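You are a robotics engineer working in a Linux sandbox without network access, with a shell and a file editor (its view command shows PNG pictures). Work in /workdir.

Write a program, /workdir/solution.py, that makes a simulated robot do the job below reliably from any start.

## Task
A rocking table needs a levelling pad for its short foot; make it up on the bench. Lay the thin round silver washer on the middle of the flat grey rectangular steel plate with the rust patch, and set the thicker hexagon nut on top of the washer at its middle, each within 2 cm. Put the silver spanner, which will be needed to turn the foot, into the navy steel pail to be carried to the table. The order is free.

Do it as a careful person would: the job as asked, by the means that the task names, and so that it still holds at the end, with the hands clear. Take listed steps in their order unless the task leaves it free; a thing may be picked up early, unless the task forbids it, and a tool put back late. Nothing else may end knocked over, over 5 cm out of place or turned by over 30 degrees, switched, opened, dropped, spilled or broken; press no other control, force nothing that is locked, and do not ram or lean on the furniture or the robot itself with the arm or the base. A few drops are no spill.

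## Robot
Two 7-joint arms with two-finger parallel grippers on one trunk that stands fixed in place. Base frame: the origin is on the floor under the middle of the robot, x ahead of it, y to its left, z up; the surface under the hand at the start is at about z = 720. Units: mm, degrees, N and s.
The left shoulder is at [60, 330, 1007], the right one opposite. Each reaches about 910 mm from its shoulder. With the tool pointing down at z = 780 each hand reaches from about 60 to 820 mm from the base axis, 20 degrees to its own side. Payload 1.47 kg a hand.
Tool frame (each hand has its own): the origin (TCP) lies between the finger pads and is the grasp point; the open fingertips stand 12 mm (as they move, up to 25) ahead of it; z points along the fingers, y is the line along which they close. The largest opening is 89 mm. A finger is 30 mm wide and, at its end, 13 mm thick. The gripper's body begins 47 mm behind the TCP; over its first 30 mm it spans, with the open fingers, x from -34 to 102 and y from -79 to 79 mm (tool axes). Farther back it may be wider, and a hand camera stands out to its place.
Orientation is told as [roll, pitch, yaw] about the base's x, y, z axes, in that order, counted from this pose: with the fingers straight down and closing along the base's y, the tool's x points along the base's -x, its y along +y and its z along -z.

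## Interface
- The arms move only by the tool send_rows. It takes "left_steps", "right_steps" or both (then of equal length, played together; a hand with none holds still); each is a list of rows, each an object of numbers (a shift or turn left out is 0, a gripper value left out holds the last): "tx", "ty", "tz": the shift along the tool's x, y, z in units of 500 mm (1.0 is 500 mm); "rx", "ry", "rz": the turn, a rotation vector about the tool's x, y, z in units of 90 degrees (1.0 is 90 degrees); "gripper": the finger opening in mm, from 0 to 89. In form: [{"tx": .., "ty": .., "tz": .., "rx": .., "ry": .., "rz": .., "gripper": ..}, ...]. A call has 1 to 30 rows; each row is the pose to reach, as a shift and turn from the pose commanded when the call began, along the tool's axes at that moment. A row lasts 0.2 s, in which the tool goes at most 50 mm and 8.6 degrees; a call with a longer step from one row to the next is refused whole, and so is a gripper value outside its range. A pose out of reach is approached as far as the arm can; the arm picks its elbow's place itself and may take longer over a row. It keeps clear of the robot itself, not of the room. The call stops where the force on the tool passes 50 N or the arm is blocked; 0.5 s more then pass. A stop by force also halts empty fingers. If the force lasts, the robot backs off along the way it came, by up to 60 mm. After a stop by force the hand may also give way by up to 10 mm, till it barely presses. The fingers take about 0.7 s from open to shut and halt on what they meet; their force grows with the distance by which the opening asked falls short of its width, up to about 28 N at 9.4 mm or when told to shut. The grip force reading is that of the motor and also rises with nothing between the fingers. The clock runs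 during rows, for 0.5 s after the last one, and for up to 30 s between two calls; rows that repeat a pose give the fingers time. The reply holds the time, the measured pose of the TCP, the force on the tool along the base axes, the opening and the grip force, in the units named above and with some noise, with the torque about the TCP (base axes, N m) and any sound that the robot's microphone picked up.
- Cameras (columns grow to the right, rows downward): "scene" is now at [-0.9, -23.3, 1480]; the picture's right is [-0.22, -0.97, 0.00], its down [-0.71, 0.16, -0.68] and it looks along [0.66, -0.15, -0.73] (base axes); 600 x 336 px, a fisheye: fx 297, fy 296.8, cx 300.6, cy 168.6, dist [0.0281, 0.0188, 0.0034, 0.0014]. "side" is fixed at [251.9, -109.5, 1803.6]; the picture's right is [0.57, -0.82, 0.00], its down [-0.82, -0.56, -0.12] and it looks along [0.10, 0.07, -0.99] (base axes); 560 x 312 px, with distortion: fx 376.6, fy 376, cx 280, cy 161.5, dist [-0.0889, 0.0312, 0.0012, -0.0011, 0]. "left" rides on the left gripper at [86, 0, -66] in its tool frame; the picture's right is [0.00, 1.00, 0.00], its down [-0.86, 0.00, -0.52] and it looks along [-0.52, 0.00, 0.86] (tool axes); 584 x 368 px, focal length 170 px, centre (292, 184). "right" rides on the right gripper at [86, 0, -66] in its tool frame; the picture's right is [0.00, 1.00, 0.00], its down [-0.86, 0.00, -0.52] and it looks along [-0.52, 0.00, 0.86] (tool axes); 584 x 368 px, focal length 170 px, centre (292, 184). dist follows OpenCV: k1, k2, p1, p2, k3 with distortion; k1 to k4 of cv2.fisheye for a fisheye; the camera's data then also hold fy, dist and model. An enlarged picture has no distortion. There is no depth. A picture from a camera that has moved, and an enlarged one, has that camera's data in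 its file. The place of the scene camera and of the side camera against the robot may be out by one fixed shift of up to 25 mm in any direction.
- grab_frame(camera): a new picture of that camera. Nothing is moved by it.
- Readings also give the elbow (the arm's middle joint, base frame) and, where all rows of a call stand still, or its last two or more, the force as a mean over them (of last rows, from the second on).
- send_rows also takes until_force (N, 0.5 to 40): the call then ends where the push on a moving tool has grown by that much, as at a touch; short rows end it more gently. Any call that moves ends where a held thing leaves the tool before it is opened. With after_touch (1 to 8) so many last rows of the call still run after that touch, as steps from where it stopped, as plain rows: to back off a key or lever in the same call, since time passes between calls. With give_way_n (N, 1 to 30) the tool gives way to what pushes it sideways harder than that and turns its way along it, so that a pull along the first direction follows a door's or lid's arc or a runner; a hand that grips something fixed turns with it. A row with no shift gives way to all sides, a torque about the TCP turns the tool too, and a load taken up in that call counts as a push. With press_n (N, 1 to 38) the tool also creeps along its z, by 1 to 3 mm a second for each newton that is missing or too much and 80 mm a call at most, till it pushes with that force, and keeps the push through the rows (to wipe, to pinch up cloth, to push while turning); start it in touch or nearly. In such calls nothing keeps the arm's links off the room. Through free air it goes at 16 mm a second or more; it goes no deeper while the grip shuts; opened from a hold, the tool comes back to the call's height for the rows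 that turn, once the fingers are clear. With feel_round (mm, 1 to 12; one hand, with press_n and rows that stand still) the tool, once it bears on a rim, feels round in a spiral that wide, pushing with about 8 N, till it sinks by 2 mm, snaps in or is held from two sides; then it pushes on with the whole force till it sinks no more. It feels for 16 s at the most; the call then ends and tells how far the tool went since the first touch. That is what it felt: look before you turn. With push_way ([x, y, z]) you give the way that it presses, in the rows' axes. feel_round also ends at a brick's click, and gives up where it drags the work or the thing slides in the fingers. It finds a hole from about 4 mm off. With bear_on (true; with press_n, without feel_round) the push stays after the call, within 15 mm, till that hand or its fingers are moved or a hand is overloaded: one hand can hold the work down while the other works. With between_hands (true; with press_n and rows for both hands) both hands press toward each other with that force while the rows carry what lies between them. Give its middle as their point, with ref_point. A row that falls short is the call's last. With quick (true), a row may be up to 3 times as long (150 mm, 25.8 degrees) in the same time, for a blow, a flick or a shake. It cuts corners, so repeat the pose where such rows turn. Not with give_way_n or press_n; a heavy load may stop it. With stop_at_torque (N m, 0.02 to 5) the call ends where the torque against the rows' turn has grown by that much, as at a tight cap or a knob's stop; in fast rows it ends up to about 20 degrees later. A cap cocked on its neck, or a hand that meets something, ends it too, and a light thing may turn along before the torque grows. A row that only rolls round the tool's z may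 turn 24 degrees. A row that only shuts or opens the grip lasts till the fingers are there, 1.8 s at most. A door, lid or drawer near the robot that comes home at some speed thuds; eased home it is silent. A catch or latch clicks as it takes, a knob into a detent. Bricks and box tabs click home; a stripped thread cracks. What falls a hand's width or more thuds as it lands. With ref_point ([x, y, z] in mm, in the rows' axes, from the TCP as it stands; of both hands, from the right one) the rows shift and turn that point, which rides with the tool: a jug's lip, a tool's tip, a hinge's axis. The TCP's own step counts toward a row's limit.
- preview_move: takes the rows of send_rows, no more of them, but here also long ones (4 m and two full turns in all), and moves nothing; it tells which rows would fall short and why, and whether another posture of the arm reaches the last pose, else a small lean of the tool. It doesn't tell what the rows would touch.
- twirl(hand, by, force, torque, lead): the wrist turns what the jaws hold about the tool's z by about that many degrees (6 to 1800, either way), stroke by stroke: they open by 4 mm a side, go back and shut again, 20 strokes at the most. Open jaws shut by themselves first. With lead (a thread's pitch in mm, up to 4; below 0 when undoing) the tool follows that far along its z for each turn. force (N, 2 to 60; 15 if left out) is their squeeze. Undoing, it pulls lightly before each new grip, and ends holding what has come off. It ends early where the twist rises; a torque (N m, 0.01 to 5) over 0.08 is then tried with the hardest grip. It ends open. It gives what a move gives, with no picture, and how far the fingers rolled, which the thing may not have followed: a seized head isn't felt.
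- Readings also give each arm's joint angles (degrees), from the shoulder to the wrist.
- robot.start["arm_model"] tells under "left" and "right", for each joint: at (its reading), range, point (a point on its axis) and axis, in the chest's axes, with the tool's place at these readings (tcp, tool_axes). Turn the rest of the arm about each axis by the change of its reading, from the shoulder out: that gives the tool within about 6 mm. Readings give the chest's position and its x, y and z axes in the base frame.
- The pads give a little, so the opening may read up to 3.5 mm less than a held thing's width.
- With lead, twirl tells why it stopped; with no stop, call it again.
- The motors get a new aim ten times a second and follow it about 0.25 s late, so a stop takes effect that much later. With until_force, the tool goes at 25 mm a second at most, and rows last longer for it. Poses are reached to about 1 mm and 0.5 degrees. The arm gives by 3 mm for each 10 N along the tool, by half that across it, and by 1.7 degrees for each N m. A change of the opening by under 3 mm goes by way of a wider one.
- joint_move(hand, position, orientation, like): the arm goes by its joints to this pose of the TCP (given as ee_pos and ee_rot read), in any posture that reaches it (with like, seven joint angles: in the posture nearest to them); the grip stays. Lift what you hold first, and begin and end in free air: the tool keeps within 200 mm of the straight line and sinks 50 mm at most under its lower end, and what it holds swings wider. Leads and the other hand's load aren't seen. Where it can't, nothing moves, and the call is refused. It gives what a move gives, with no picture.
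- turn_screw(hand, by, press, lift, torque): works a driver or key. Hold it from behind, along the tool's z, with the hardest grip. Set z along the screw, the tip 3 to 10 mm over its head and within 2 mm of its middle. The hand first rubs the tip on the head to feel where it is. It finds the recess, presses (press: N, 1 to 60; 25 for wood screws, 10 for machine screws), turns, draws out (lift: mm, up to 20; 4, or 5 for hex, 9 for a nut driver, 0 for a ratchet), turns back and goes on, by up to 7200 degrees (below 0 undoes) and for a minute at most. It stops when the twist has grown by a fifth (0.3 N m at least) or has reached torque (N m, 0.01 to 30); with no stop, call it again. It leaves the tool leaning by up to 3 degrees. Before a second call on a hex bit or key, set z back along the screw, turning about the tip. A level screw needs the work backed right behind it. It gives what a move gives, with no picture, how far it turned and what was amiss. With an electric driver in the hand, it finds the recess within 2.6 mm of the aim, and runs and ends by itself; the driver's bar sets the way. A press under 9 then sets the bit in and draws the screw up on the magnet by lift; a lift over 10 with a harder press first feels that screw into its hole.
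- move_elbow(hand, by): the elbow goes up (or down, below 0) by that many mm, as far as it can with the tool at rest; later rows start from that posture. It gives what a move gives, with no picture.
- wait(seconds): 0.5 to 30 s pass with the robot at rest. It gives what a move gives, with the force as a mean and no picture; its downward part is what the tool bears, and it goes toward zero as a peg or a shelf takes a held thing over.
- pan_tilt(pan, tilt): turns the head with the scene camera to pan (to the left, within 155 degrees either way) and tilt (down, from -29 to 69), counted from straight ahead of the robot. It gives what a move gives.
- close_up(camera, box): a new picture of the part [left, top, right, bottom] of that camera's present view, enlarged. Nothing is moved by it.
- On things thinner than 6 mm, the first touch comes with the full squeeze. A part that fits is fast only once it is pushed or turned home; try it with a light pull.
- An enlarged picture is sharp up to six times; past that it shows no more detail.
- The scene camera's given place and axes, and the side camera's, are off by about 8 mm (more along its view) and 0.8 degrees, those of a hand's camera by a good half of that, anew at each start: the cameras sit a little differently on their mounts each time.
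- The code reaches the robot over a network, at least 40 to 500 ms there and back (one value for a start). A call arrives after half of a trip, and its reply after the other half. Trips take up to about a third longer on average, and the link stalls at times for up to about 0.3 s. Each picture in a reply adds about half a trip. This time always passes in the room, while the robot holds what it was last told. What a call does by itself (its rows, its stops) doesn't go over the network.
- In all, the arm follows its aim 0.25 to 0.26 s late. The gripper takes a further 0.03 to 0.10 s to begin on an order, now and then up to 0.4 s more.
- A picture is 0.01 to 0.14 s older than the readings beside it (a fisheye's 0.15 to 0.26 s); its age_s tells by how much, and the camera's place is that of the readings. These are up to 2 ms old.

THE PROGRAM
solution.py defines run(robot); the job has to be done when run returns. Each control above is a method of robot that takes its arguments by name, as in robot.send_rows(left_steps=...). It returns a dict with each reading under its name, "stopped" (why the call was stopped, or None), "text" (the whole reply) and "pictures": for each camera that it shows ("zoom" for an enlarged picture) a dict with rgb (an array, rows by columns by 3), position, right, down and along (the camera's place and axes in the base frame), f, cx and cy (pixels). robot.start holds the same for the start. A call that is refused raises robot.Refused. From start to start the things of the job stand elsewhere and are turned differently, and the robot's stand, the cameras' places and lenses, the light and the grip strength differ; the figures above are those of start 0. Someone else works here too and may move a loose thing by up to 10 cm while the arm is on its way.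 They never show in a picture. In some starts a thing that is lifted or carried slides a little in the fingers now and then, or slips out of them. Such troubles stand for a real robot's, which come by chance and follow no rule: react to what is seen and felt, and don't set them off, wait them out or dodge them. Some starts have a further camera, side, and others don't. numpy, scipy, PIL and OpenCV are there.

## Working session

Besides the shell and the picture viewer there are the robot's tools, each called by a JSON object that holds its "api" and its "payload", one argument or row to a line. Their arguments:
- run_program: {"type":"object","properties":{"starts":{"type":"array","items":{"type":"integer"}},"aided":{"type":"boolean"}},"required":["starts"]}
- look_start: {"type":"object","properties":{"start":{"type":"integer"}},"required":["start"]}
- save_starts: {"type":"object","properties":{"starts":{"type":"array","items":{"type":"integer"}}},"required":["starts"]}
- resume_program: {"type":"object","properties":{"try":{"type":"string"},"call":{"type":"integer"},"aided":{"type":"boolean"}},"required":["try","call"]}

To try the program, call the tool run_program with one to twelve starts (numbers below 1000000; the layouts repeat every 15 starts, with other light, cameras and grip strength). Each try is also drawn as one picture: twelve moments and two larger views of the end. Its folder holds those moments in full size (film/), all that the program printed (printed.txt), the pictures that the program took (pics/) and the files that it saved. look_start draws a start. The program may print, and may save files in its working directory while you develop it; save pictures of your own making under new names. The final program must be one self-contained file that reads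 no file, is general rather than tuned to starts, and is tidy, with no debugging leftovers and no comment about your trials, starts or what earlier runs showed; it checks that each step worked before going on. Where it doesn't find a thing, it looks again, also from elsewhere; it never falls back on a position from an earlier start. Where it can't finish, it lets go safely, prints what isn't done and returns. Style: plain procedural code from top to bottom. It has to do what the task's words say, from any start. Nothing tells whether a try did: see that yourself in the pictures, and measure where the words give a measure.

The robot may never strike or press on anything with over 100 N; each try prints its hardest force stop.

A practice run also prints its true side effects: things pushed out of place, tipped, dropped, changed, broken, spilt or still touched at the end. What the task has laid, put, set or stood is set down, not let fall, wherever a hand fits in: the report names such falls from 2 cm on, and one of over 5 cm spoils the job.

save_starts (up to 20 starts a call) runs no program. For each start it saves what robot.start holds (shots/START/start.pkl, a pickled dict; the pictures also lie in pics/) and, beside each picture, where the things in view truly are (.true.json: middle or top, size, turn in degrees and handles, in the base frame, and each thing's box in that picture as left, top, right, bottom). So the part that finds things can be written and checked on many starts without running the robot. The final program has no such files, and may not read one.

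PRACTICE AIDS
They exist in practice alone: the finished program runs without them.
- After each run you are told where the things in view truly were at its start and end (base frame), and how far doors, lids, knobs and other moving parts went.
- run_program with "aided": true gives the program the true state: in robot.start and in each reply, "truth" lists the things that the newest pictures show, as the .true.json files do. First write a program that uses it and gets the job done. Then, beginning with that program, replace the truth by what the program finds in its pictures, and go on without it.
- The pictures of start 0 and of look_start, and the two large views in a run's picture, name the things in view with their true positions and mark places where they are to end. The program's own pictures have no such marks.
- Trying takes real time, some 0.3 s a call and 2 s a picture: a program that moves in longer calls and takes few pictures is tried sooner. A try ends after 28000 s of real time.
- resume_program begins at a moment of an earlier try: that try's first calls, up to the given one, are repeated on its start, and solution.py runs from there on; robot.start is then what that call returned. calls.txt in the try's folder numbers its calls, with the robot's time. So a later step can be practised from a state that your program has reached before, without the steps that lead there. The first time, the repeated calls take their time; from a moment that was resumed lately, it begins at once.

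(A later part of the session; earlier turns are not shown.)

{"api": "run_program", "payload": {
  "starts": [612,613,614,615,616,617,618,619,620,621,622,623]
}}

```text
start 612: the program ran to its end; ended at 288 s after 154 calls; force stops 0; side effects: none; picture: runs/055_start612/film.png
truly, at the start (base frame, mm): washer middle [348.0, 286.0, 721.0], turned 132.0 degrees; steel hanger plate middle [479.0, 117.0, 722.0], turned -179.0 degrees; nut middle [285.0, 132.0, 724.0], turned -87.0 degrees; spanner middle [298.0, -204.0, 724.0], turned 70.0 degrees; navy steel pail middle [511.0, -173.0, 795.0], turned -155.0 degrees
truly, at the end (base frame, mm): washer middle [477.0, 118.0, 726.0], turned 109.0 degrees; steel hanger plate middle [479.0, 117.0, 722.0], turned -179.0 degrees; nut middle [476.0, 118.0, 732.0], turned -87.0 degrees; spanner middle [510.0, -172.0, 728.0], turned 20.0 degrees; navy steel pail middle [511.0, -173.0, 795.0], turned -155.0 degrees; chrome heat shield middle [625.0, 235.0, 728.0], turned -76.0 degrees
The washer is 2 mm off the plate's middle, the nut 1 mm off the washer's.
The spanner is in the pail.
The pad is made up.

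start 613: the program ran to its end; ended at 326 s after 181 calls; force stops 0; side effects: none; picture: runs/055_start613/film.png
truly, at the start (base frame, mm): washer middle [326.0, 254.0, 721.0], turned -126.0 degrees; steel hanger plate middle [415.0, 203.0, 722.0], turned 101.0 degrees; nut middle [263.0, 72.0, 724.0], turned 10.0 degrees; spanner middle [325.0, -40.0, 724.0], turned 108.0 degrees; navy steel pail middle [623.0, -205.0, 795.0], turned -7.0 degrees
truly, at the end (base frame, mm): washer middle [416.0, 203.0, 726.0], turned -124.0 degrees; steel hanger plate middle [415.0, 203.0, 722.0], turned 101.0 degrees; nut middle [416.0, 201.0, 732.0], turned 10.0 degrees; spanner middle [625.0, -205.0, 728.0], turned 13.0 degrees; navy steel pail middle [623.0, -205.0, 795.0], turned -7.0 degrees; chrome heat shield middle [625.0, 235.0, 728.0], turned -76.0 degrees
At 164 s: the right hand stopped in row 10 (right hand): the held thing left the tool; the commanded pose is now the measured one.
At 256 s: the washer slipped out on lifting.
The washer is 1 mm off the plate's middle, the nut 1 mm off the washer's.
The spanner is in the pail.
The pad is made up.

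start 614: the program ran to its end; ended at 275 s after 140 calls; force stops 0; side effects: none; picture: runs/055_start614/film.png
truly, at the start (base frame, mm): washer middle [324.0, 125.0, 721.0], turned -83.0 degrees; steel hanger plate middle [468.0, 63.0, 722.0], turned 85.0 degrees; nut middle [271.0, 47.0, 724.0], turned -64.0 degrees; spanner middle [291.0, -168.0, 724.0], turned 137.0 degrees; navy steel pail middle [521.0, -148.0, 795.0], turned -43.0 degrees
truly, at the end (base frame, mm): washer middle [468.0, 62.0, 726.0], turned -73.0 degrees; steel hanger plate middle [468.0, 63.0, 722.0], turned 85.0 degrees; nut middle [470.0, 62.0, 732.0], turned -34.0 degrees; spanner middle [521.0, -147.0, 728.0], turned 22.0 degrees; navy steel pail middle [521.0, -148.0, 795.0], turned -43.0 degrees; chrome heat shield middle [625.0, 235.0, 728.0], turned -76.0 degrees
The washer is 0 mm off the plate's middle, the nut 2 mm off the washer's.
The spanner is in the pail.
The pad is made up.

start 615: the program ran to its end; ended at 311 s after 158 calls; force stops 0; side effects: none; picture: runs/055_start615/film.png
truly, at the start (base frame, mm): washer middle [351.0, 204.0, 721.0], turned 10.0 degrees; steel hanger plate middle [388.0, 15.0, 722.0], turned -35.0 degrees; nut middle [278.0, 15.0, 724.0], turned 176.0 degrees; spanner middle [302.0, -127.0, 724.0], turned 8.0 degrees; navy steel pail middle [620.0, -181.0, 795.0], turned -7.0 degrees
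truly, at the end (base frame, mm): washer middle [388.0, 14.0, 726.0], turned 10.0 degrees; steel hanger plate middle [388.0, 15.0, 722.0], turned -35.0 degrees; nut middle [389.0, 12.0, 732.0], turned 176.0 degrees; spanner middle [621.0, -181.0, 728.0], turned 16.0 degrees; navy steel pail middle [620.0, -181.0, 795.0], turned -7.0 degrees
The washer is 1 mm off the plate's middle, the nut 2 mm off the washer's.
The spanner is in the pail.
The pad is made up.

start 616: the program ran to its end; ended at 267 s after 161 calls; force stops 0; side effects: none; picture: runs/055_start616/film.png
truly, at the start (base frame, mm): washer middle [399.0, 180.0, 721.0], turned -7.0 degrees; steel hanger plate middle [475.0, 127.0, 722.0], turned -118.0 degrees; nut middle [339.0, -17.0, 724.0], turned 22.0 degrees; spanner middle [385.0, -204.0, 724.0], turned -79.0 degrees; navy steel pail middle [659.0, -185.0, 795.0], turned -72.0 degrees
truly, at the end (base frame, mm): washer middle [477.0, 127.0, 726.0], turned -7.0 degrees; steel hanger plate middle [475.0, 127.0, 722.0], turned -118.0 degrees; nut middle [481.0, 127.0, 732.0], turned 21.0 degrees; spanner middle [658.0, -184.0, 728.0], turned 14.0 degrees; navy steel pail middle [659.0, -185.0, 795.0], turned -72.0 degrees
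The washer is 4 mm off the plate's middle, the nut 3 mm off the washer's.
The spanner is in the pail.
The pad is made up.

start 617: the program ran to its end; ended at 423 s after 175 calls; force stops 0; side effects: none; picture: runs/055_start617/film.png
truly, at the start (base frame, mm): washer middle [401.0, 227.0, 721.0], turned 73.0 degrees; steel hanger plate middle [479.0, 123.0, 722.0], turned 176.0 degrees; nut middle [368.0, 63.0, 724.0], turned 15.0 degrees; spanner middle [328.0, -261.0, 724.0], turned -11.0 degrees; navy steel pail middle [433.0, -81.0, 795.0], turned -165.0 degrees
truly, at the end (base frame, mm): washer middle [479.0, 121.0, 726.0], turned 73.0 degrees; steel hanger plate middle [479.0, 123.0, 722.0], turned 176.0 degrees; nut middle [479.0, 119.0, 732.0], turned -45.0 degrees; spanner middle [435.0, -80.0, 728.0], turned 35.0 degrees; navy steel pail middle [433.0, -81.0, 795.0], turned -165.0 degrees; chrome heat shield middle [625.0, 235.0, 728.0], turned -76.0 degrees
At 227 s: the right hand stopped in row 6 (right hand): the held thing left the tool; the commanded pose is now the measured one.
The washer is 2 mm off the plate's middle, the nut 2 mm off the washer's.
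The spanner is in the pail.
The pad is made up.

start 618: the program ran to its end; ended at 330 s after 156 calls; force stops 0; side effects: none; picture: runs/055_start618/film.png
truly, at the start (base frame, mm): washer middle [370.0, 352.0, 721.0], turned -54.0 degrees; steel hanger plate middle [437.0, 166.0, 722.0], turned -70.0 degrees; nut middle [322.0, 180.0, 724.0], turned -14.0 degrees; spanner middle [268.0, -28.0, 724.0], turned 137.0 degrees; navy steel pail middle [467.0, -165.0, 795.0], turned 2.0 degrees; chrome heat shield middle [625.0, 285.0, 728.0], turned -76.0 degrees
truly, at the end (base frame, mm): washer middle [438.0, 165.0, 726.0], turned -53.0 degrees; steel hanger plate middle [437.0, 166.0, 722.0], turned -70.0 degrees; nut middle [439.0, 165.0, 732.0], turned -14.0 degrees; spanner middle [467.0, -165.0, 728.0], turned 23.0 degrees; navy steel pail middle [467.0, -165.0, 795.0], turned 2.0 degrees; chrome heat shield middle [625.0, 285.0, 728.0], turned -76.0 degrees
The washer is 1 mm off the plate's middle, the nut 1 mm off the washer's.
The spanner is in the pail.
The pad is made up.

start 619: the program ran to its end; ended at 266 s after 131 calls; force stops 0; side effects: none; picture: runs/055_start619/film.png
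truly, at the start (base frame, mm): washer middle [435.0, 169.0, 721.0], turned 175.0 degrees; steel hanger plate middle [539.0, 84.0, 722.0], turned 21.0 degrees; nut middle [336.0, 71.0, 724.0], turned 77.0 degrees; spanner middle [384.0, -310.0, 724.0], turned -99.0 degrees; navy steel pail middle [545.0, -163.0, 795.0], turned 80.0 degrees
truly, at the end (base frame, mm): washer middle [542.0, 83.0, 726.0], turned 175.0 degrees; steel hanger plate middle [539.0, 84.0, 722.0], turned 21.0 degrees; nut middle [543.0, 83.0, 732.0], turned 77.0 degrees; spanner middle [544.0, -162.0, 728.0], turned 20.0 degrees; navy steel pail middle [545.0, -163.0, 795.0], turned 80.0 degrees
The washer is 3 mm off the plate's middle, the nut 2 mm off the washer's.
The spanner is in the pail.
The pad is made up.

start 620: the program ran to its end; ended at 288 s after 161 calls; force stops 0; side effects: none; picture: runs/055_start620/film.png
truly, at the start (base frame, mm): washer middle [412.0, 233.0, 721.0], turned 16.0 degrees; steel hanger plate middle [466.0, 84.0, 722.0], turned -19.0 degrees; nut middle [306.0, 116.0, 724.0], turned -172.0 degrees; spanner middle [355.0, -145.0, 724.0], turned -56.0 degrees; navy steel pail middle [602.0, -156.0, 795.0], turned -20.0 degrees
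truly, at the end (base frame, mm): washer middle [465.0, 85.0, 726.0], turned 25.0 degrees; steel hanger plate middle [466.0, 84.0, 722.0], turned -19.0 degrees; nut middle [466.0, 84.0, 732.0], turned -172.0 degrees; spanner middle [602.0, -155.0, 728.0], turned 19.0 degrees; navy steel pail middle [602.0, -156.0, 795.0], turned -20.0 degrees
At 217 s: the washer slipped out.
The washer is 2 mm off the plate's middle, the nut 1 mm off the washer's.
The spanner is in the pail.
The pad is made up.

start 621: the program ran to its end; ended at 311 s after 162 calls; force stops 0; side effects: none; picture: runs/055_start621/film.png
truly, at the start (base frame, mm): washer middle [356.0, 198.0, 721.0], turned 72.0 degrees; steel hanger plate middle [410.0, 126.0, 722.0], turned 6.0 degrees; nut middle [306.0, 32.0, 724.0], turned 53.0 degrees; spanner middle [305.0, -196.0, 724.0], turned 178.0 degrees; navy steel pail middle [602.0, -133.0, 795.0], turned -145.0 degrees
truly, at the end (base frame, mm): washer middle [409.0, 125.0, 726.0], turned 89.0 degrees; steel hanger plate middle [410.0, 126.0, 722.0], turned 6.0 degrees; nut middle [409.0, 125.0, 732.0], turned 55.0 degrees; spanner middle [601.0, -132.0, 728.0], turned 21.0 degrees; navy steel pail middle [602.0, -133.0, 795.0], turned -145.0 degrees; chrome heat shield middle [625.0, 285.0, 728.0], turned -76.0 degrees
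At 237 s: the washer slipped out.
The washer is 1 mm off the plate's middle, the nut 0 mm off the washer's.
The spanner is in the pail.
The pad is made up.

start 622: the program ran to its end; ended at 317 s after 153 calls; force stops 0; side effects: none; picture: runs/055_start622/film.png
truly, at the start (base frame, mm): washer middle [334.0, 109.0, 721.0], turned 126.0 degrees; steel hanger plate middle [389.0, -17.0, 722.0], turned -97.0 degrees; nut middle [233.0, 56.0, 724.0], turned 122.0 degrees; spanner middle [298.0, -208.0, 724.0], turned 57.0 degrees; navy steel pail middle [616.0, -76.0, 795.0], turned 87.0 degrees
truly, at the end (base frame, mm): washer middle [389.0, -16.0, 726.0], turned 116.0 degrees; steel hanger plate middle [389.0, -17.0, 722.0], turned -97.0 degrees; nut middle [390.0, -16.0, 732.0], turned 122.0 degrees; spanner middle [616.0, -75.0, 728.0], turned 25.0 degrees; navy steel pail middle [616.0, -76.0, 795.0], turned 87.0 degrees; chrome heat shield middle [625.0, 235.0, 728.0], turned -76.0 degrees
The washer is 1 mm off the plate's middle, the nut 1 mm off the washer's.
The spanner is in the pail.
The pad is made up.

start 623: the program ran to its end; ended at 247 s after 127 calls; force stops 0; side effects: none; picture: runs/055_start623/film.png
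truly, at the start (base frame, mm): washer middle [397.0, 240.0, 721.0], turned -24.0 degrees; steel hanger plate middle [471.0, 35.0, 722.0], turned 50.0 degrees; nut middle [258.0, 90.0, 724.0], turned 105.0 degrees; spanner middle [296.0, -140.0, 724.0], turned 150.0 degrees; navy steel pail middle [644.0, -184.0, 795.0], turned -84.0 degrees; chrome heat shield middle [625.0, 235.0, 728.0], turned -76.0 degrees; exhaust paint lid middle [625.0, 105.0, 722.0], turned -90.0 degrees
truly, at the end (base frame, mm): washer middle [471.0, 34.0, 726.0], turned -25.0 degrees; steel hanger plate middle [471.0, 35.0, 722.0], turned 50.0 degrees; nut middle [471.0, 35.0, 732.0], turned 105.0 degrees; spanner middle [643.0, -184.0, 728.0], turned 15.0 degrees; navy steel pail middle [644.0, -184.0, 795.0], turned -84.0 degrees; chrome heat shield middle [625.0, 235.0, 728.0], turned -76.0 degrees
The washer is 0 mm off the plate's middle, the nut 1 mm off the washer's.
The spanner is in the pail.
The pad is made up.
```

```bash
cd /workdir && md5sum solution.py dev/main.py && wc -l solution.py && ls runs | tail -15 && ls runs/055_start613 && grep -n "open(\|truth\|imwrite\|pickle" solution.py
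```

```text
f6bc26ebb89314501c5c861f606af28e  solution.py
f6bc26ebb89314501c5c861f606af28e  dev/main.py
1020 solution.py
054_start7
054_start8
054_start9
055_start612
055_start613
055_start614
055_start615
055_start616
055_start617
055_start618
055_start619
055_start620
055_start621
055_start622
055_start623
calls.txt
film
film.png
pics
printed.txt
solution.py
```

```bash
cd /workdir && sed -n 1,520p solution.py
```

```text
"""Put the spanner into the pail, and stack washer and nut on the middle of the plate.

Units are mm, degrees and N in the base frame. The fingers always point straight
down; a hand's heading is the direction of its tool x axis, where its camera sits.
A step that does not work raises RuntimeError and is tried again from a fresh look.
"""
import cv2
import numpy as np
from scipy.optimize import least_squares
from scipy.spatial.transform import Rotation

BENCH = 720.0
TRAVEL = 935.0          # the fingers clear the pail's rim at this height
HIGH = 1015.0           # here even a dangling spanner clears it
HOVER = 50.0            # the fingers stop this far above a thing for a last look
SLIDE = 50.0            # how far the spanner is slid where the hand has no room to grip it
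SAFE_X = 295.0          # it is not slid nearer to the robot than this, where the bench ends
SIDE = {"left": 1, "right": -1}
SHOULDER = {"left": np.array([60.0, 330.0]), "right": np.array([60.0, -330.0])}
PARKING = {"left": np.array([320.0, 380.0]), "right": np.array([320.0, -380.0])}
PLAIN_POSTURE = [0, -20, 0, 110, 0, 90, 0]
REACH = (210.0, 690.0)  # distance from the shoulder at which a hand works on the bench
FOLDED = 187.0          # nearer to the shoulder the arm cannot fold
WORK_AREA = np.array([[130.0, -600.0], [820.0, 500.0]])
PLATE_THICKNESS, WASHER_THICKNESS, PAIL_FLOOR = 5.0, 2.5, 4.0
HAND_MIDDLE = 28.0      # hand and camera fit best into a pail whose middle is this far ahead of the TCP

# Ground plans, as a rectangle's half length and half width and a rounding about it.
PLAN = {"washer": (0, 0, 12), "nut": (0, 0, 9.5), "plate": (49, 24, 11),
        "spanner": (73, 0, 15), "pail": (0, 0, 100)}

# The hand's body, knuckles and camera seen from above, in the tool frame.
HAND_PLAN = np.array([(x, side * y) for side in (1, -1) for x, y in (
    (-52, 0), (-50, 14), (-45, 27), (-36, 50), (0, 67), (36, 50), (75, 16), (110, 16))])

# opening: on the approach; closing: the openings asked for, one after the other;
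# held: widths that mean a good grip; press: how far the tool goes on from the touch;
# lift: how far it is raised to be carried off; every: the step between headings that suit it;
# ahead: where the thing's middle may lie along the tool's x, the best place first.
# The thin washer needs a light grip. The spanner is held off its middle, so that the
# camera too fits into the pail, and on the ring's side, where its shaft does not taper.
GRIP = {
    "washer": dict(opening=36, closing=(32, 28, 24, 20), held=(21.8, 26), press=1.0,
                   lift=30, every=10, ahead=(0, 4, -4, 7, -7)),
    "nut": dict(opening=29, closing=(24, 20, 16, 12, 7), held=(13.5, 20), press=-2.0,
                lift=14, every=60, ahead=(0, 4, -4, 8, -8)),
    "spanner": dict(opening=28, closing=(22, 18, 14, 10, 6, 0), held=(9, 19), press=0.5,
                    lift=25, every=360, ahead=(HAND_MIDDLE,)),
}


# ---------------------------------------------------------------- plane geometry

def require(condition, complaint):
    if not condition:
        raise RuntimeError(complaint)


def wrap(angle):
    return (angle + 180) % 360 - 180


def turn(angle):
    c, s = np.cos(np.radians(angle)), np.sin(np.radians(angle))
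    return np.array([[c, -s], [s, c]])


def unit(angle):
    return turn(angle)[:, 0]


def bearing(start, end):
    dx, dy = np.subtract(end, start)
    return np.degrees(np.arctan2(dy, dx))


def distance(a, b):
    return float(np.linalg.norm(np.subtract(a, b)))


def arc(x, y, radius, first=0, last=360, corners=73):
    angles = np.radians(np.linspace(first, last, corners))
    return np.column_stack([x + radius * np.cos(angles), y + radius * np.sin(angles)])


def outline(spacing, *lines):
    """Rows of x, y and line direction, evenly spaced along the given polylines."""
    rows = []
    for line in map(np.array, lines):
        way = np.r_[0, np.cumsum(np.linalg.norm(np.diff(line, axis=0), axis=1))]
        marks = np.linspace(0, way[-1], int(way[-1] / spacing) + 2)
        points = np.column_stack([np.interp(marks, way, column) for column in line.T])
        dx, dy = np.diff(points, axis=0).T
        rows.append(np.column_stack([(points[1:] + points[:-1]) / 2,
                                     np.degrees(np.arctan2(dy, dx))]))
    return np.vstack(rows)


# ---------------------------------------------------------------- what things look like

WASHER_RIM = outline(0.6, arc(0, 0, 12))
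WASHER_HOLE = outline(0.6, arc(0, 0, 6.5))
NUT_HEXAGON = outline(0.6, arc(0, 0, 9.35, corners=7))
NUT_HOLE = outline(0.6, arc(0, 0, 4.3))
PLATE_EDGE = outline(1.2, np.vstack([arc(49, 24, 11, 0, 90), arc(-49, 24, 11, 90, 180),
                                     arc(-49, -24, 11, 180, 270), arc(49, -24, 11, 270, 360),
                                     [(60, 24)]]), arc(48, 0, 4.3), arc(-48, 0, 4.3))
SPANNER_SHAFT = outline(1.2, [(-66, -6), (0, -6.2), (40, -8), (62, -11)],
                        [(-66, 6), (-30, 5), (40, 5.4), (60, 7.5)])
SPANNER_HEAD = outline(1.2, [(62, -11), (66, -13.3), (72, -14.8), (78, -13.8), (83, -10.5),
                             (86.5, -4.5), (72.5, -7.2), (68.5, -3), (67.5, 1), (69, 5.8),
                             (82.5, 9.8), (79, 13.2), (73, 14.5), (67, 13), (60, 7.5)])
SPANNER_RING = outline(1.2, arc(-77.3, 0.5, 10.3, 35, 325), arc(-77.3, 0.5, 7))
PAIL_RIM = outline(1.4, arc(0, 0, 92.1), arc(0, 0, 99.6))

# Of a nut that stands on its edge, the top facet shows: two ends and two bulging sides.
FACET_ENDS = outline(0.5, *[[(x, -3), (x, 3)] for x in (-4.6, 4.6)])
FACET_SIDES = outline(0.5, *[[(-4.4, 3 * y), (0, 3.6 * y), (4.4, 3 * y)] for y in (-1, 1)])

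# Between the fingers the camera sees the nut's near side too, and only part of the spanner.
NUT_FOOT = outline(0.6, [(4.7, -8.1), (11.3, -8.1), (16, 0), (11.3, 8.1), (4.7, 8.1)])
SHAFT_IN_VIEW = SPANNER_SHAFT[SPANNER_SHAFT[:, 0] > -10]
SPANNER_NECK = outline(0.6, arc(73, 0, 14.4, 145, 222))
HEAD_IN_VIEW = np.vstack([SPANNER_NECK, SPANNER_HEAD[SPANNER_HEAD[:, 0] < 76]])

# parts: outlines that must all show; top: their height above the thing's floor;
# grain: mm a pixel for the rough search; lies: mirrorings and turns tried besides;
# sure, weak and faint: the least score for a thing at a new place, at an expected one,
# and at one where it has only just been seen.
SHAPE = {
    "washer": dict(parts=[WASHER_RIM, WASHER_HOLE], top=2.5, grain=0.7,
                   sure=0.58, weak=0.45, faint=0.3),
    "nut": dict(parts=[NUT_HEXAGON, NUT_HOLE], top=7.5, grain=0.6, angles=range(0, 60, 15),
                sure=0.44, weak=0.4, faint=0.22),
    "plate": dict(parts=[PLATE_EDGE], top=5, grain=1.6, angles=range(0, 180, 4),
                  sure=0.6, weak=0.42),
    "spanner": dict(parts=[SPANNER_SHAFT, np.vstack([SPANNER_HEAD, SPANNER_RING])], top=5,
                    grain=1.6, angles=range(0, 180, 3), sure=0.42, weak=0.36, faint=0.3,
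                    lies=[(1, 0), (-1, 0), (1, 180), (-1, 180)]),
    "pail": dict(parts=[PAIL_RIM], top=148, grain=1.8, sure=0.5, weak=0.27),
    "standing nut": dict(parts=[FACET_ENDS, FACET_SIDES], top=16, grain=0.5,
                         angles=range(0, 180, 15), sure=0.53, weak=0.5),
    "washer rim": dict(parts=[WASHER_RIM], top=2.5, grain=0.6, weak=0.45),
    "nut hole": dict(parts=[NUT_HOLE], top=7.5, grain=0.5, weak=0.6),
    "held washer": dict(parts=[WASHER_RIM, WASHER_HOLE], top=2.5, grain=0.7, weak=0.25),
    "held nut": dict(parts=[np.vstack([NUT_HEXAGON, NUT_HOLE, NUT_FOOT])], top=7.5, grain=0.6,
                     angles=[-6, 0, 6], weak=0.25),
    "held spanner": dict(parts=[SHAFT_IN_VIEW, HEAD_IN_VIEW], top=5, grain=1.0,
                         angles=range(-6, 7, 2), lies=[(1, 0), (-1, 0)], weak=0.45),
}


# ---------------------------------------------------------------- pictures

def corrected(picture, mount):
    """A picture with its camera's pose, put right by the mount's shift and turn."""
    frame = np.column_stack([picture["right"], picture["down"], picture["along"]])
    return dict(rgb=np.asarray(picture["rgb"]), f=picture["f"],
                middle=np.array([picture["cx"], picture["cy"]]),
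                eye=picture["position"] + frame @ mount[:3],
                frame=frame @ Rotation.from_rotvec(mount[3:], degrees=True).as_matrix())


def to_pixel(view, xy, z):
    local = (np.insert(np.asarray(xy, float), 2, z, axis=-1) - view["eye"]) @ view["frame"]
    return view["middle"] + view["f"] * local[..., :2] / np.maximum(local[..., 2:], 1e-3)


def to_plane(view, pixels, z):
    rays = np.insert((pixels - view["middle"]) / view["f"], 2, 1, axis=-1) @ view["frame"].T
    return view["eye"][:2] + rays[..., :2] * (z - view["eye"][2]) / np.minimum(rays[..., 2:], -1e-3)


def top_view(view, low, high, z, grain):
    """The level plane at height z as seen from above, in log shades, and what of it is in view."""
    grid = np.dstack(np.meshgrid(*[np.arange(a, b + grain, grain) for a, b in zip(low, high)]))
    pixels = (to_pixel(view, grid, z) - 0.5).astype(np.float32)
    seen = ((pixels >= 0) & (pixels <= np.array(view["rgb"].shape[1::-1]) - 1)).all(axis=2)
    rgb = cv2.remap(view["rgb"], pixels, None, cv2.INTER_LINEAR, borderMode=cv2.BORDER_REPLICATE)
    return np.log(rgb.astype(np.float32) + 12), seen


def edge_field(view, low, high, z, grain):
    """Edge directions as doubled angles, since bare metal may show brighter or darker."""
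    shade, seen = top_view(view, low, high, z, grain)
    shade = cv2.GaussianBlur(shade, (0, 0), 1.0)
    gx = cv2.Sobel(shade, cv2.CV_32F, 1, 0, scale=1 / 8)
    gy = cv2.Sobel(shade, cv2.CV_32F, 0, 1, scale=1 / 8)
    weight = seen / ((gx * gx + gy * gy).mean(axis=2) + 0.002)
    return np.dstack([(gy * gy - gx * gx).mean(axis=2) * weight,
                      (-2 * gx * gy).mean(axis=2) * weight]).astype(np.float32)


def turned(part, angle):
    """An outline's points after a turn, and its directions as doubled angles."""
    twice = np.radians(2 * (part[:, 2] + angle))
    return part[:, :2] @ turn(angle).T, np.column_stack([np.cos(twice), np.sin(twice)])


def extent(name):
    return max(np.hypot(part[:, 0], part[:, 1]).max() for part in SHAPE[name]["parts"])


def joint_score(scores):
    return (np.mean(scores, axis=0) + np.min(scores, axis=0)) / 2


def rough_matches(view, name, low, high, z, heading=0):
    """The three likeliest places of a shape in an area, as score, place and angle."""
    shape = SHAPE[name]
    grain, angles = shape["grain"], heading + np.array(shape.get("angles", [0]))
    half = int(extent(name) / grain) + 2
    field = edge_field(view, low - half * grain, high + half * grain, z, grain)
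    maps = []
    for angle in angles:
        scores = []
        for part in shape["parts"]:
            points, ways = turned(part, angle)
            cols, rows = np.round(points / grain).astype(int).T + half
            stencil = np.zeros((2 * half + 1, 2 * half + 1, 2), np.float32)
            np.add.at(stencil, (rows, cols), ways / len(ways))
            scores.append(cv2.matchTemplate(field, stencil, cv2.TM_CCORR))
        maps.append(joint_score(scores))
    best, which = np.max(maps, axis=0), np.argmax(maps, axis=0)
    matches = []
    for _ in range(3):
        _, score, _, (col, row) = cv2.minMaxLoc(best)
        matches.append((score, low + grain * np.array([col, row]), angles[which[row, col]]))
        cv2.circle(best, (col, row), half // 2, -1, -1)
    return matches


def fine_match(view, name, xy, angle, z):
    """Score, place and angle of the best fit near a rough match."""
    shape, size = SHAPE[name], extent(name)
    grain = 0.38 * shape["grain"]
    low = xy - size - 12
    field = edge_field(view, low, xy + size + 12, z, grain)
    shifts = np.mgrid[-2:3, -2:3].reshape(2, -1).T
    twists = np.arange(-2, 3) if "angles" in shape else np.zeros(1)
    fits = []
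    for face, about in shape.get("lies", [(1, 0)]):
        fit = (0, xy, angle + about)
        for step in grain * np.array([2.5, 1.5, 1.0, 0.5]):
            places, candidates = fit[1] + step * shifts, []
            for twisted in fit[2] + twists * np.degrees(step / size):
                scores = []
                for part in shape["parts"]:
                    points, ways = turned(part * [1, face, face], twisted)
                    cells = ((places[:, None] + points - low) / grain).astype(np.float32)
                    edges = cv2.remap(field, cells, None, cv2.INTER_LINEAR)
                    scores.append((edges * ways).sum(axis=2).mean(axis=1))
                score = joint_score(scores)
                candidates.append((score.max(), places[score.argmax()], twisted))
            fit = max(candidates, key=lambda found: found[0])
        fits.append(fit)
    return max(fits, key=lambda found: found[0])


def best_match(view, name, xy, radius, z, heading=0):
    rough = rough_matches(view, name, xy - radius, xy + radius, z, heading)
    return max((fine_match(view, name, place, angle, z) for score, place, angle in rough
                if score >= min(rough[0][0], 0.8 * rough[0][0])), key=lambda found: found[0])


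def texture_pairs(views, low, high, slack):
    """Pixels at which two views show the same patch of the bench top."""
    maps = []
    for view in views:
        shade, seen = top_view(view, low, high, BENCH, 1.0)
        grey = shade.mean(axis=2)
        detail = cv2.GaussianBlur(grey, (0, 0), 1) - cv2.GaussianBlur(grey, (0, 0), 6)
        maps.append((np.clip(detail, -0.12, 0.12), seen))
    (first, first_seen), (second, second_seen) = maps
    half, border, pairs = 20, 20 + slack, []
    for row in range(border, first.shape[0] - border, half):
        for col in range(border, first.shape[1] - border, half):
            patch = np.s_[row - half:row + half + 1, col - half:col + half + 1]
            if not (first_seen[patch].all() and second_seen[patch].all()):
                continue
            window = second[row - border:row + border + 1, col - border:col + border + 1]
            score = cv2.matchTemplate(window, first[patch], cv2.TM_CCOEFF_NORMED)
            _, best, _, (x, y) = cv2.minMaxLoc(score)
            if best > 0.6 and 0 < x < 2 * slack and 0 < y < 2 * slack:
                before, after = score[[y, y - 1], [x - 1, x]], score[[y, y + 1], [x + 1, x]]
                peak = (before - after) / (2 * (before + after - 2 * best) - 1e-9) + [x, y] - slack
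                pairs.append([(col, row), peak + (col, row)])
    places = low + np.reshape(pairs, (-1, 2, 2))
    return to_pixel(views[0], places[:, 0], BENCH), to_pixel(views[1], places[:, 1], BENCH)


def mount_misfit(mount, pictures, pairs):
    views = [corrected(picture, mount) for picture in pictures]
    gaps = [(to_plane(views[a], in_a, BENCH) - to_plane(views[b], in_b, BENCH)).ravel()
            for (a, b), (in_a, in_b) in pairs.items()]
    return np.concatenate(gaps + [mount / [10, 10, 10, 1, 1, 1]])


def fit_mount(pictures, middle):
    """The camera's error that makes all views of the bench agree, and how many patches do."""
    mount = np.zeros(6)
    for slack in (40, 6):
        views = [corrected(picture, mount) for picture in pictures]
        pairs = {(a, b): texture_pairs([views[a], views[b]], middle - 180 - slack,
                                       middle + 180 + slack, slack)
                 for b in range(len(views)) for a in range(b)}
        for scale in (4, 1, 0.4):
            mount = least_squares(mount_misfit, mount, args=(pictures, pairs),
                                  loss="cauchy", f_scale=scale).x
    gaps = np.linalg.norm(mount_misfit(mount, pictures, pairs)[:-6].reshape(-1, 2), axis=1)
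    return mount, int((gaps < 1).sum())


# ---------------------------------------------------------------- moving

def pose_in(reading, hand):
    turned_by = Rotation.from_euler("xyz", reading[hand + "_ee_rot"], degrees=True).as_matrix()
    return np.array(reading[hand + "_ee_pos"], float), turned_by @ np.diag([-1.0, 1.0, -1.0])


def stance(job, hand):
    """A hand's place on the ground plan, its height and its heading."""
    position, axes = pose_in(job["reading"], hand)
    return position[:2], position[2], np.degrees(np.arctan2(axes[1, 0], axes[0, 0]))


def outward(hand, xy):
    return bearing(SHOULDER[hand], xy)


def way_to(job, hand, xy, z, heading, step):
    """Poses along a straight line; the wrist turns the way that keeps off its end stop."""
    here, height, facing = stance(job, hand)
    xy = np.asarray(xy, float)
    wrist = outward(hand, here) + SIDE[hand] * job["reading"][hand + "_joint angles"][6]
    first = np.array([*here, height, wrist + wrap(facing - wrist)])
    last = np.array([*xy, z, first[3]])
    if heading is not None:
        last[3] += wrap(heading - facing)
        if abs(last[3] - outward(hand, xy)) > 185:
            last[3] = outward(hand, xy) + wrap(heading - outward(hand, xy))
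    count = max(1, distance(first[:3], last[:3]) / step, abs(last[3] - first[3]) / 7.5)
    return np.linspace(first, last, int(np.ceil(count)) + 1)[1:]


def send(job, hand, rows, **options):
    job["reading"] = job["robot"].send_rows(**{hand + "_steps": rows}, **options)
    return not job["reading"]["stopped"]


def follow(job, hand, poses, opening=None, **options):
    """Go through the poses; False if the arm was stopped on the way."""
    for first in range(0, len(poses), 22):
        position, axes = pose_in(job["reading"], hand)
        rows = []
        for x, y, z, heading in poses[first:first + 22]:
            c, s = unit(heading)
            wanted = np.array([[c, s, 0], [s, -c, 0], [0, 0, -1]])
            shift = axes.T @ ([x, y, z] - position) / 500
            twist = Rotation.from_matrix(axes.T @ wanted).as_rotvec(degrees=True) / 90
            rows.append(dict(zip(("tx", "ty", "tz", "rx", "ry", "rz"), map(float, [*shift, *twist]))))
            if opening is not None:
                rows[-1]["gripper"] = opening
        if not send(job, hand, rows, **options):
            return False
    return True


def move(job, hand, xy, z, heading=None, opening=None, step=35):
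    for _ in range(2):
        done = follow(job, hand, way_to(job, hand, xy, z, heading, step), opening)
        require(done, f"the {hand} hand {job['reading']['stopped']}")
        here, height, _ = stance(job, hand)
        if distance([*here, height], [*xy, z]) < 7:
            return
    raise RuntimeError(f"the {hand} hand fell short of its aim")


def rise(job, hand, z=TRAVEL):
    here, height, _ = stance(job, hand)
    if height < z - 5:
        move(job, hand, here, z, step=20)


def park(job, hand):
    if distance(stance(job, hand)[0], PARKING[hand]) > 10:
        rise(job, hand)
        move(job, hand, PARKING[hand], HIGH, outward(hand, PARKING[hand]))


def fly(job, hand, xy, z, heading, opening=None):
    """Go to a pose at or above travel height, with the other hand out of the way."""
    park(job, "right" if hand == "left" else "left")
    rise(job, hand)
    move(job, hand, xy, z, heading, opening)


def ease_elbow(job, hand):
    """Swing the elbow out if the upper arm is upright and twisted: so bent, the arm hardly gives."""
    _, lean, twist = job["reading"][hand + "_joint angles"][:3]
    too_high = job["reading"][hand + "_elbow"][2] - 1225
    if abs(lean) < 38 and abs(twist) > 45 and too_high > 10:
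        job["reading"] = job["robot"].move_elbow(hand=hand, by=-too_high)


def feel_down(job, hand, xy, z, force=3.0):
    """Sink till a touch, slowly near the expected height z; gives how far above z it ended."""
    ease_elbow(job, hand)
    free = True
    if stance(job, hand)[1] > z + 13:
        free = follow(job, hand, way_to(job, hand, xy, z + 10, None, 8), until_force=force + 1)
    if free:
        follow(job, hand, way_to(job, hand, xy, z - 7, None, 1.2), until_force=force)
    return stance(job, hand)[1] - z


def tip_ahead(opening):
    """How far the fingertips stand ahead of the TCP; they swing on links 50 mm long."""
    return np.sqrt(50 ** 2 - (opening / 2 - 10.5) ** 2) - 24.6


def holds(job, hand, name):
    least, most = GRIP[name]["held"]
    return least < job["reading"][hand + "_width"] < most and job["reading"][hand + "_finger_force"] > 3


def let_go(job, hand):
    opening = min(89.0, job["reading"][hand + "_width"] + 11)
    send(job, hand, [{"gripper": opening}] * 3)
    job["load"] = None
    here, height, _ = stance(job, hand)
    move(job, hand, here, height + 25, step=8)


# ---------------------------------------------------------------- room to work in

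def gap(job, name, points):
    """Distance of points from a thing's ground plan, below zero inside it."""
    if name not in job["places"]:
        return np.full(np.shape(points)[:-1], np.inf)
    xy, angle = job["places"][name]
    beyond = np.abs((points - xy) @ turn(angle)) - PLAN[name][:2]
    return (np.linalg.norm(np.maximum(beyond, 0), axis=-1)
            + np.minimum(beyond.max(axis=-1), 0) - PLAN[name][2])


def pail_gap(job, xy, heading):
    return gap(job, "pail", xy + HAND_PLAN @ turn(heading).T).min()


def supports(job, name, xy):
    """What a thing at this place rests on, apart from the bench, with the thicknesses."""
    pad = {"plate": PLATE_THICKNESS, "washer": WASHER_THICKNESS}
    below = {"washer": {"plate": PLATE_THICKNESS}, "spanner": {"pail": PAIL_FLOOR},
             "nut": pad, "standing nut": pad}.get(name, {})
    return {other: thickness for other, thickness in below.items() if gap(job, other, xy) < 0}


def floor_under(job, name, xy):
    return BENCH + sum(supports(job, name, xy).values())


def hand_for(*places):
    """The hand that best reaches all these places."""
    return min(SIDE, key=lambda hand: max(distance(xy, SHOULDER[hand]) for xy in places))


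def pose_cost(job, hand, xy, heading):
    """How badly a low pose suits the wrist, the arm's reach and the pail's nearness."""
    twist = abs(wrap(heading - outward(hand, xy)))
    span, room = distance(xy, SHOULDER[hand]), pail_gap(job, xy, heading)
    return (0.2 * twist + 30 * max(0, twist - 150) + 5 * max(0, REACH[0] - span, span - REACH[1])
            + 0.5 * max(0, 35 - room) ** 2 + 1000 * (room < 4))


def tried_in_vain(job, name, xy):
    """The headings of the grips of a thing, or of the slides, that left it at this place."""
    return [heading for other, place, heading in job["missed"]
            if other == name and distance(place, xy) < 8]


def finger_room(job, name, spot, heading, opening):
    """How near a thing's neighbours come to the fingertips as they shut."""
    across = np.linspace(min(GRIP[name]["held"][0], opening) / 2, opening / 2 + 10, 4)
    tips = np.array([(x, side * y) for x in (-15, -7, 0, 7, 15) for y in across for side in (1, -1)])
    beneath = supports(job, name, job["places"][name][0])
    return min(gap(job, other, spot + tips @ turn(heading).T).min()
               for other in PLAN if other != name and other not in beneath)


def plan_grip(job, hand, name):
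    """TCP place and heading for gripping a thing, with the fingers clear of its neighbours."""
    xy, angle = job["places"][name]
    grip, plans = GRIP[name], []
    for heading in angle + np.arange(0, 360, grip["every"]):
        for ahead in grip["ahead"]:
            spot = xy - ahead * unit(heading)
            room = finger_room(job, name, spot, heading, grip["opening"])
            repeats = sum(abs(wrap(2 * (tried - heading))) < 50 for tried in tried_in_vain(job, name, xy))
            cost = (pose_cost(job, hand, spot, heading) + 40 * max(0, 3 - room)
                    + 3 * abs(ahead - grip["ahead"][0]) + 40 * repeats)
            plans.append((cost, spot, heading))
    return min(plans, key=lambda plan: plan[0])[1:]


def spanner_lacks_room(job, hand, spot, heading):
    """True if pail, shoulder or a neighbour is in this grip's way; each miss widens the berth."""
    room = finger_room(job, "spanner", spot, heading, GRIP["spanner"]["opening"])
    misses = tried_in_vain(job, "spanner", job["places"]["spanner"][0])
    return (pail_gap(job, spot, heading) < 10 or distance(spot, SHOULDER[hand]) < FOLDED + 8
            or room < 3 + 15 * len(misses))


def press_cost(job, hand, xy):
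    """How badly a place suits the shut fingers, by the nearness of shoulder, pail and neighbours."""
    room = finger_room(job, "spanner", xy, job["places"]["spanner"][1], 4)
    return 20 * (max(0, FOLDED + 15 - distance(xy, SHOULDER[hand]))
                 + max(0, 58 - gap(job, "pail", xy)) + max(0, 8 - room) / 2)
```

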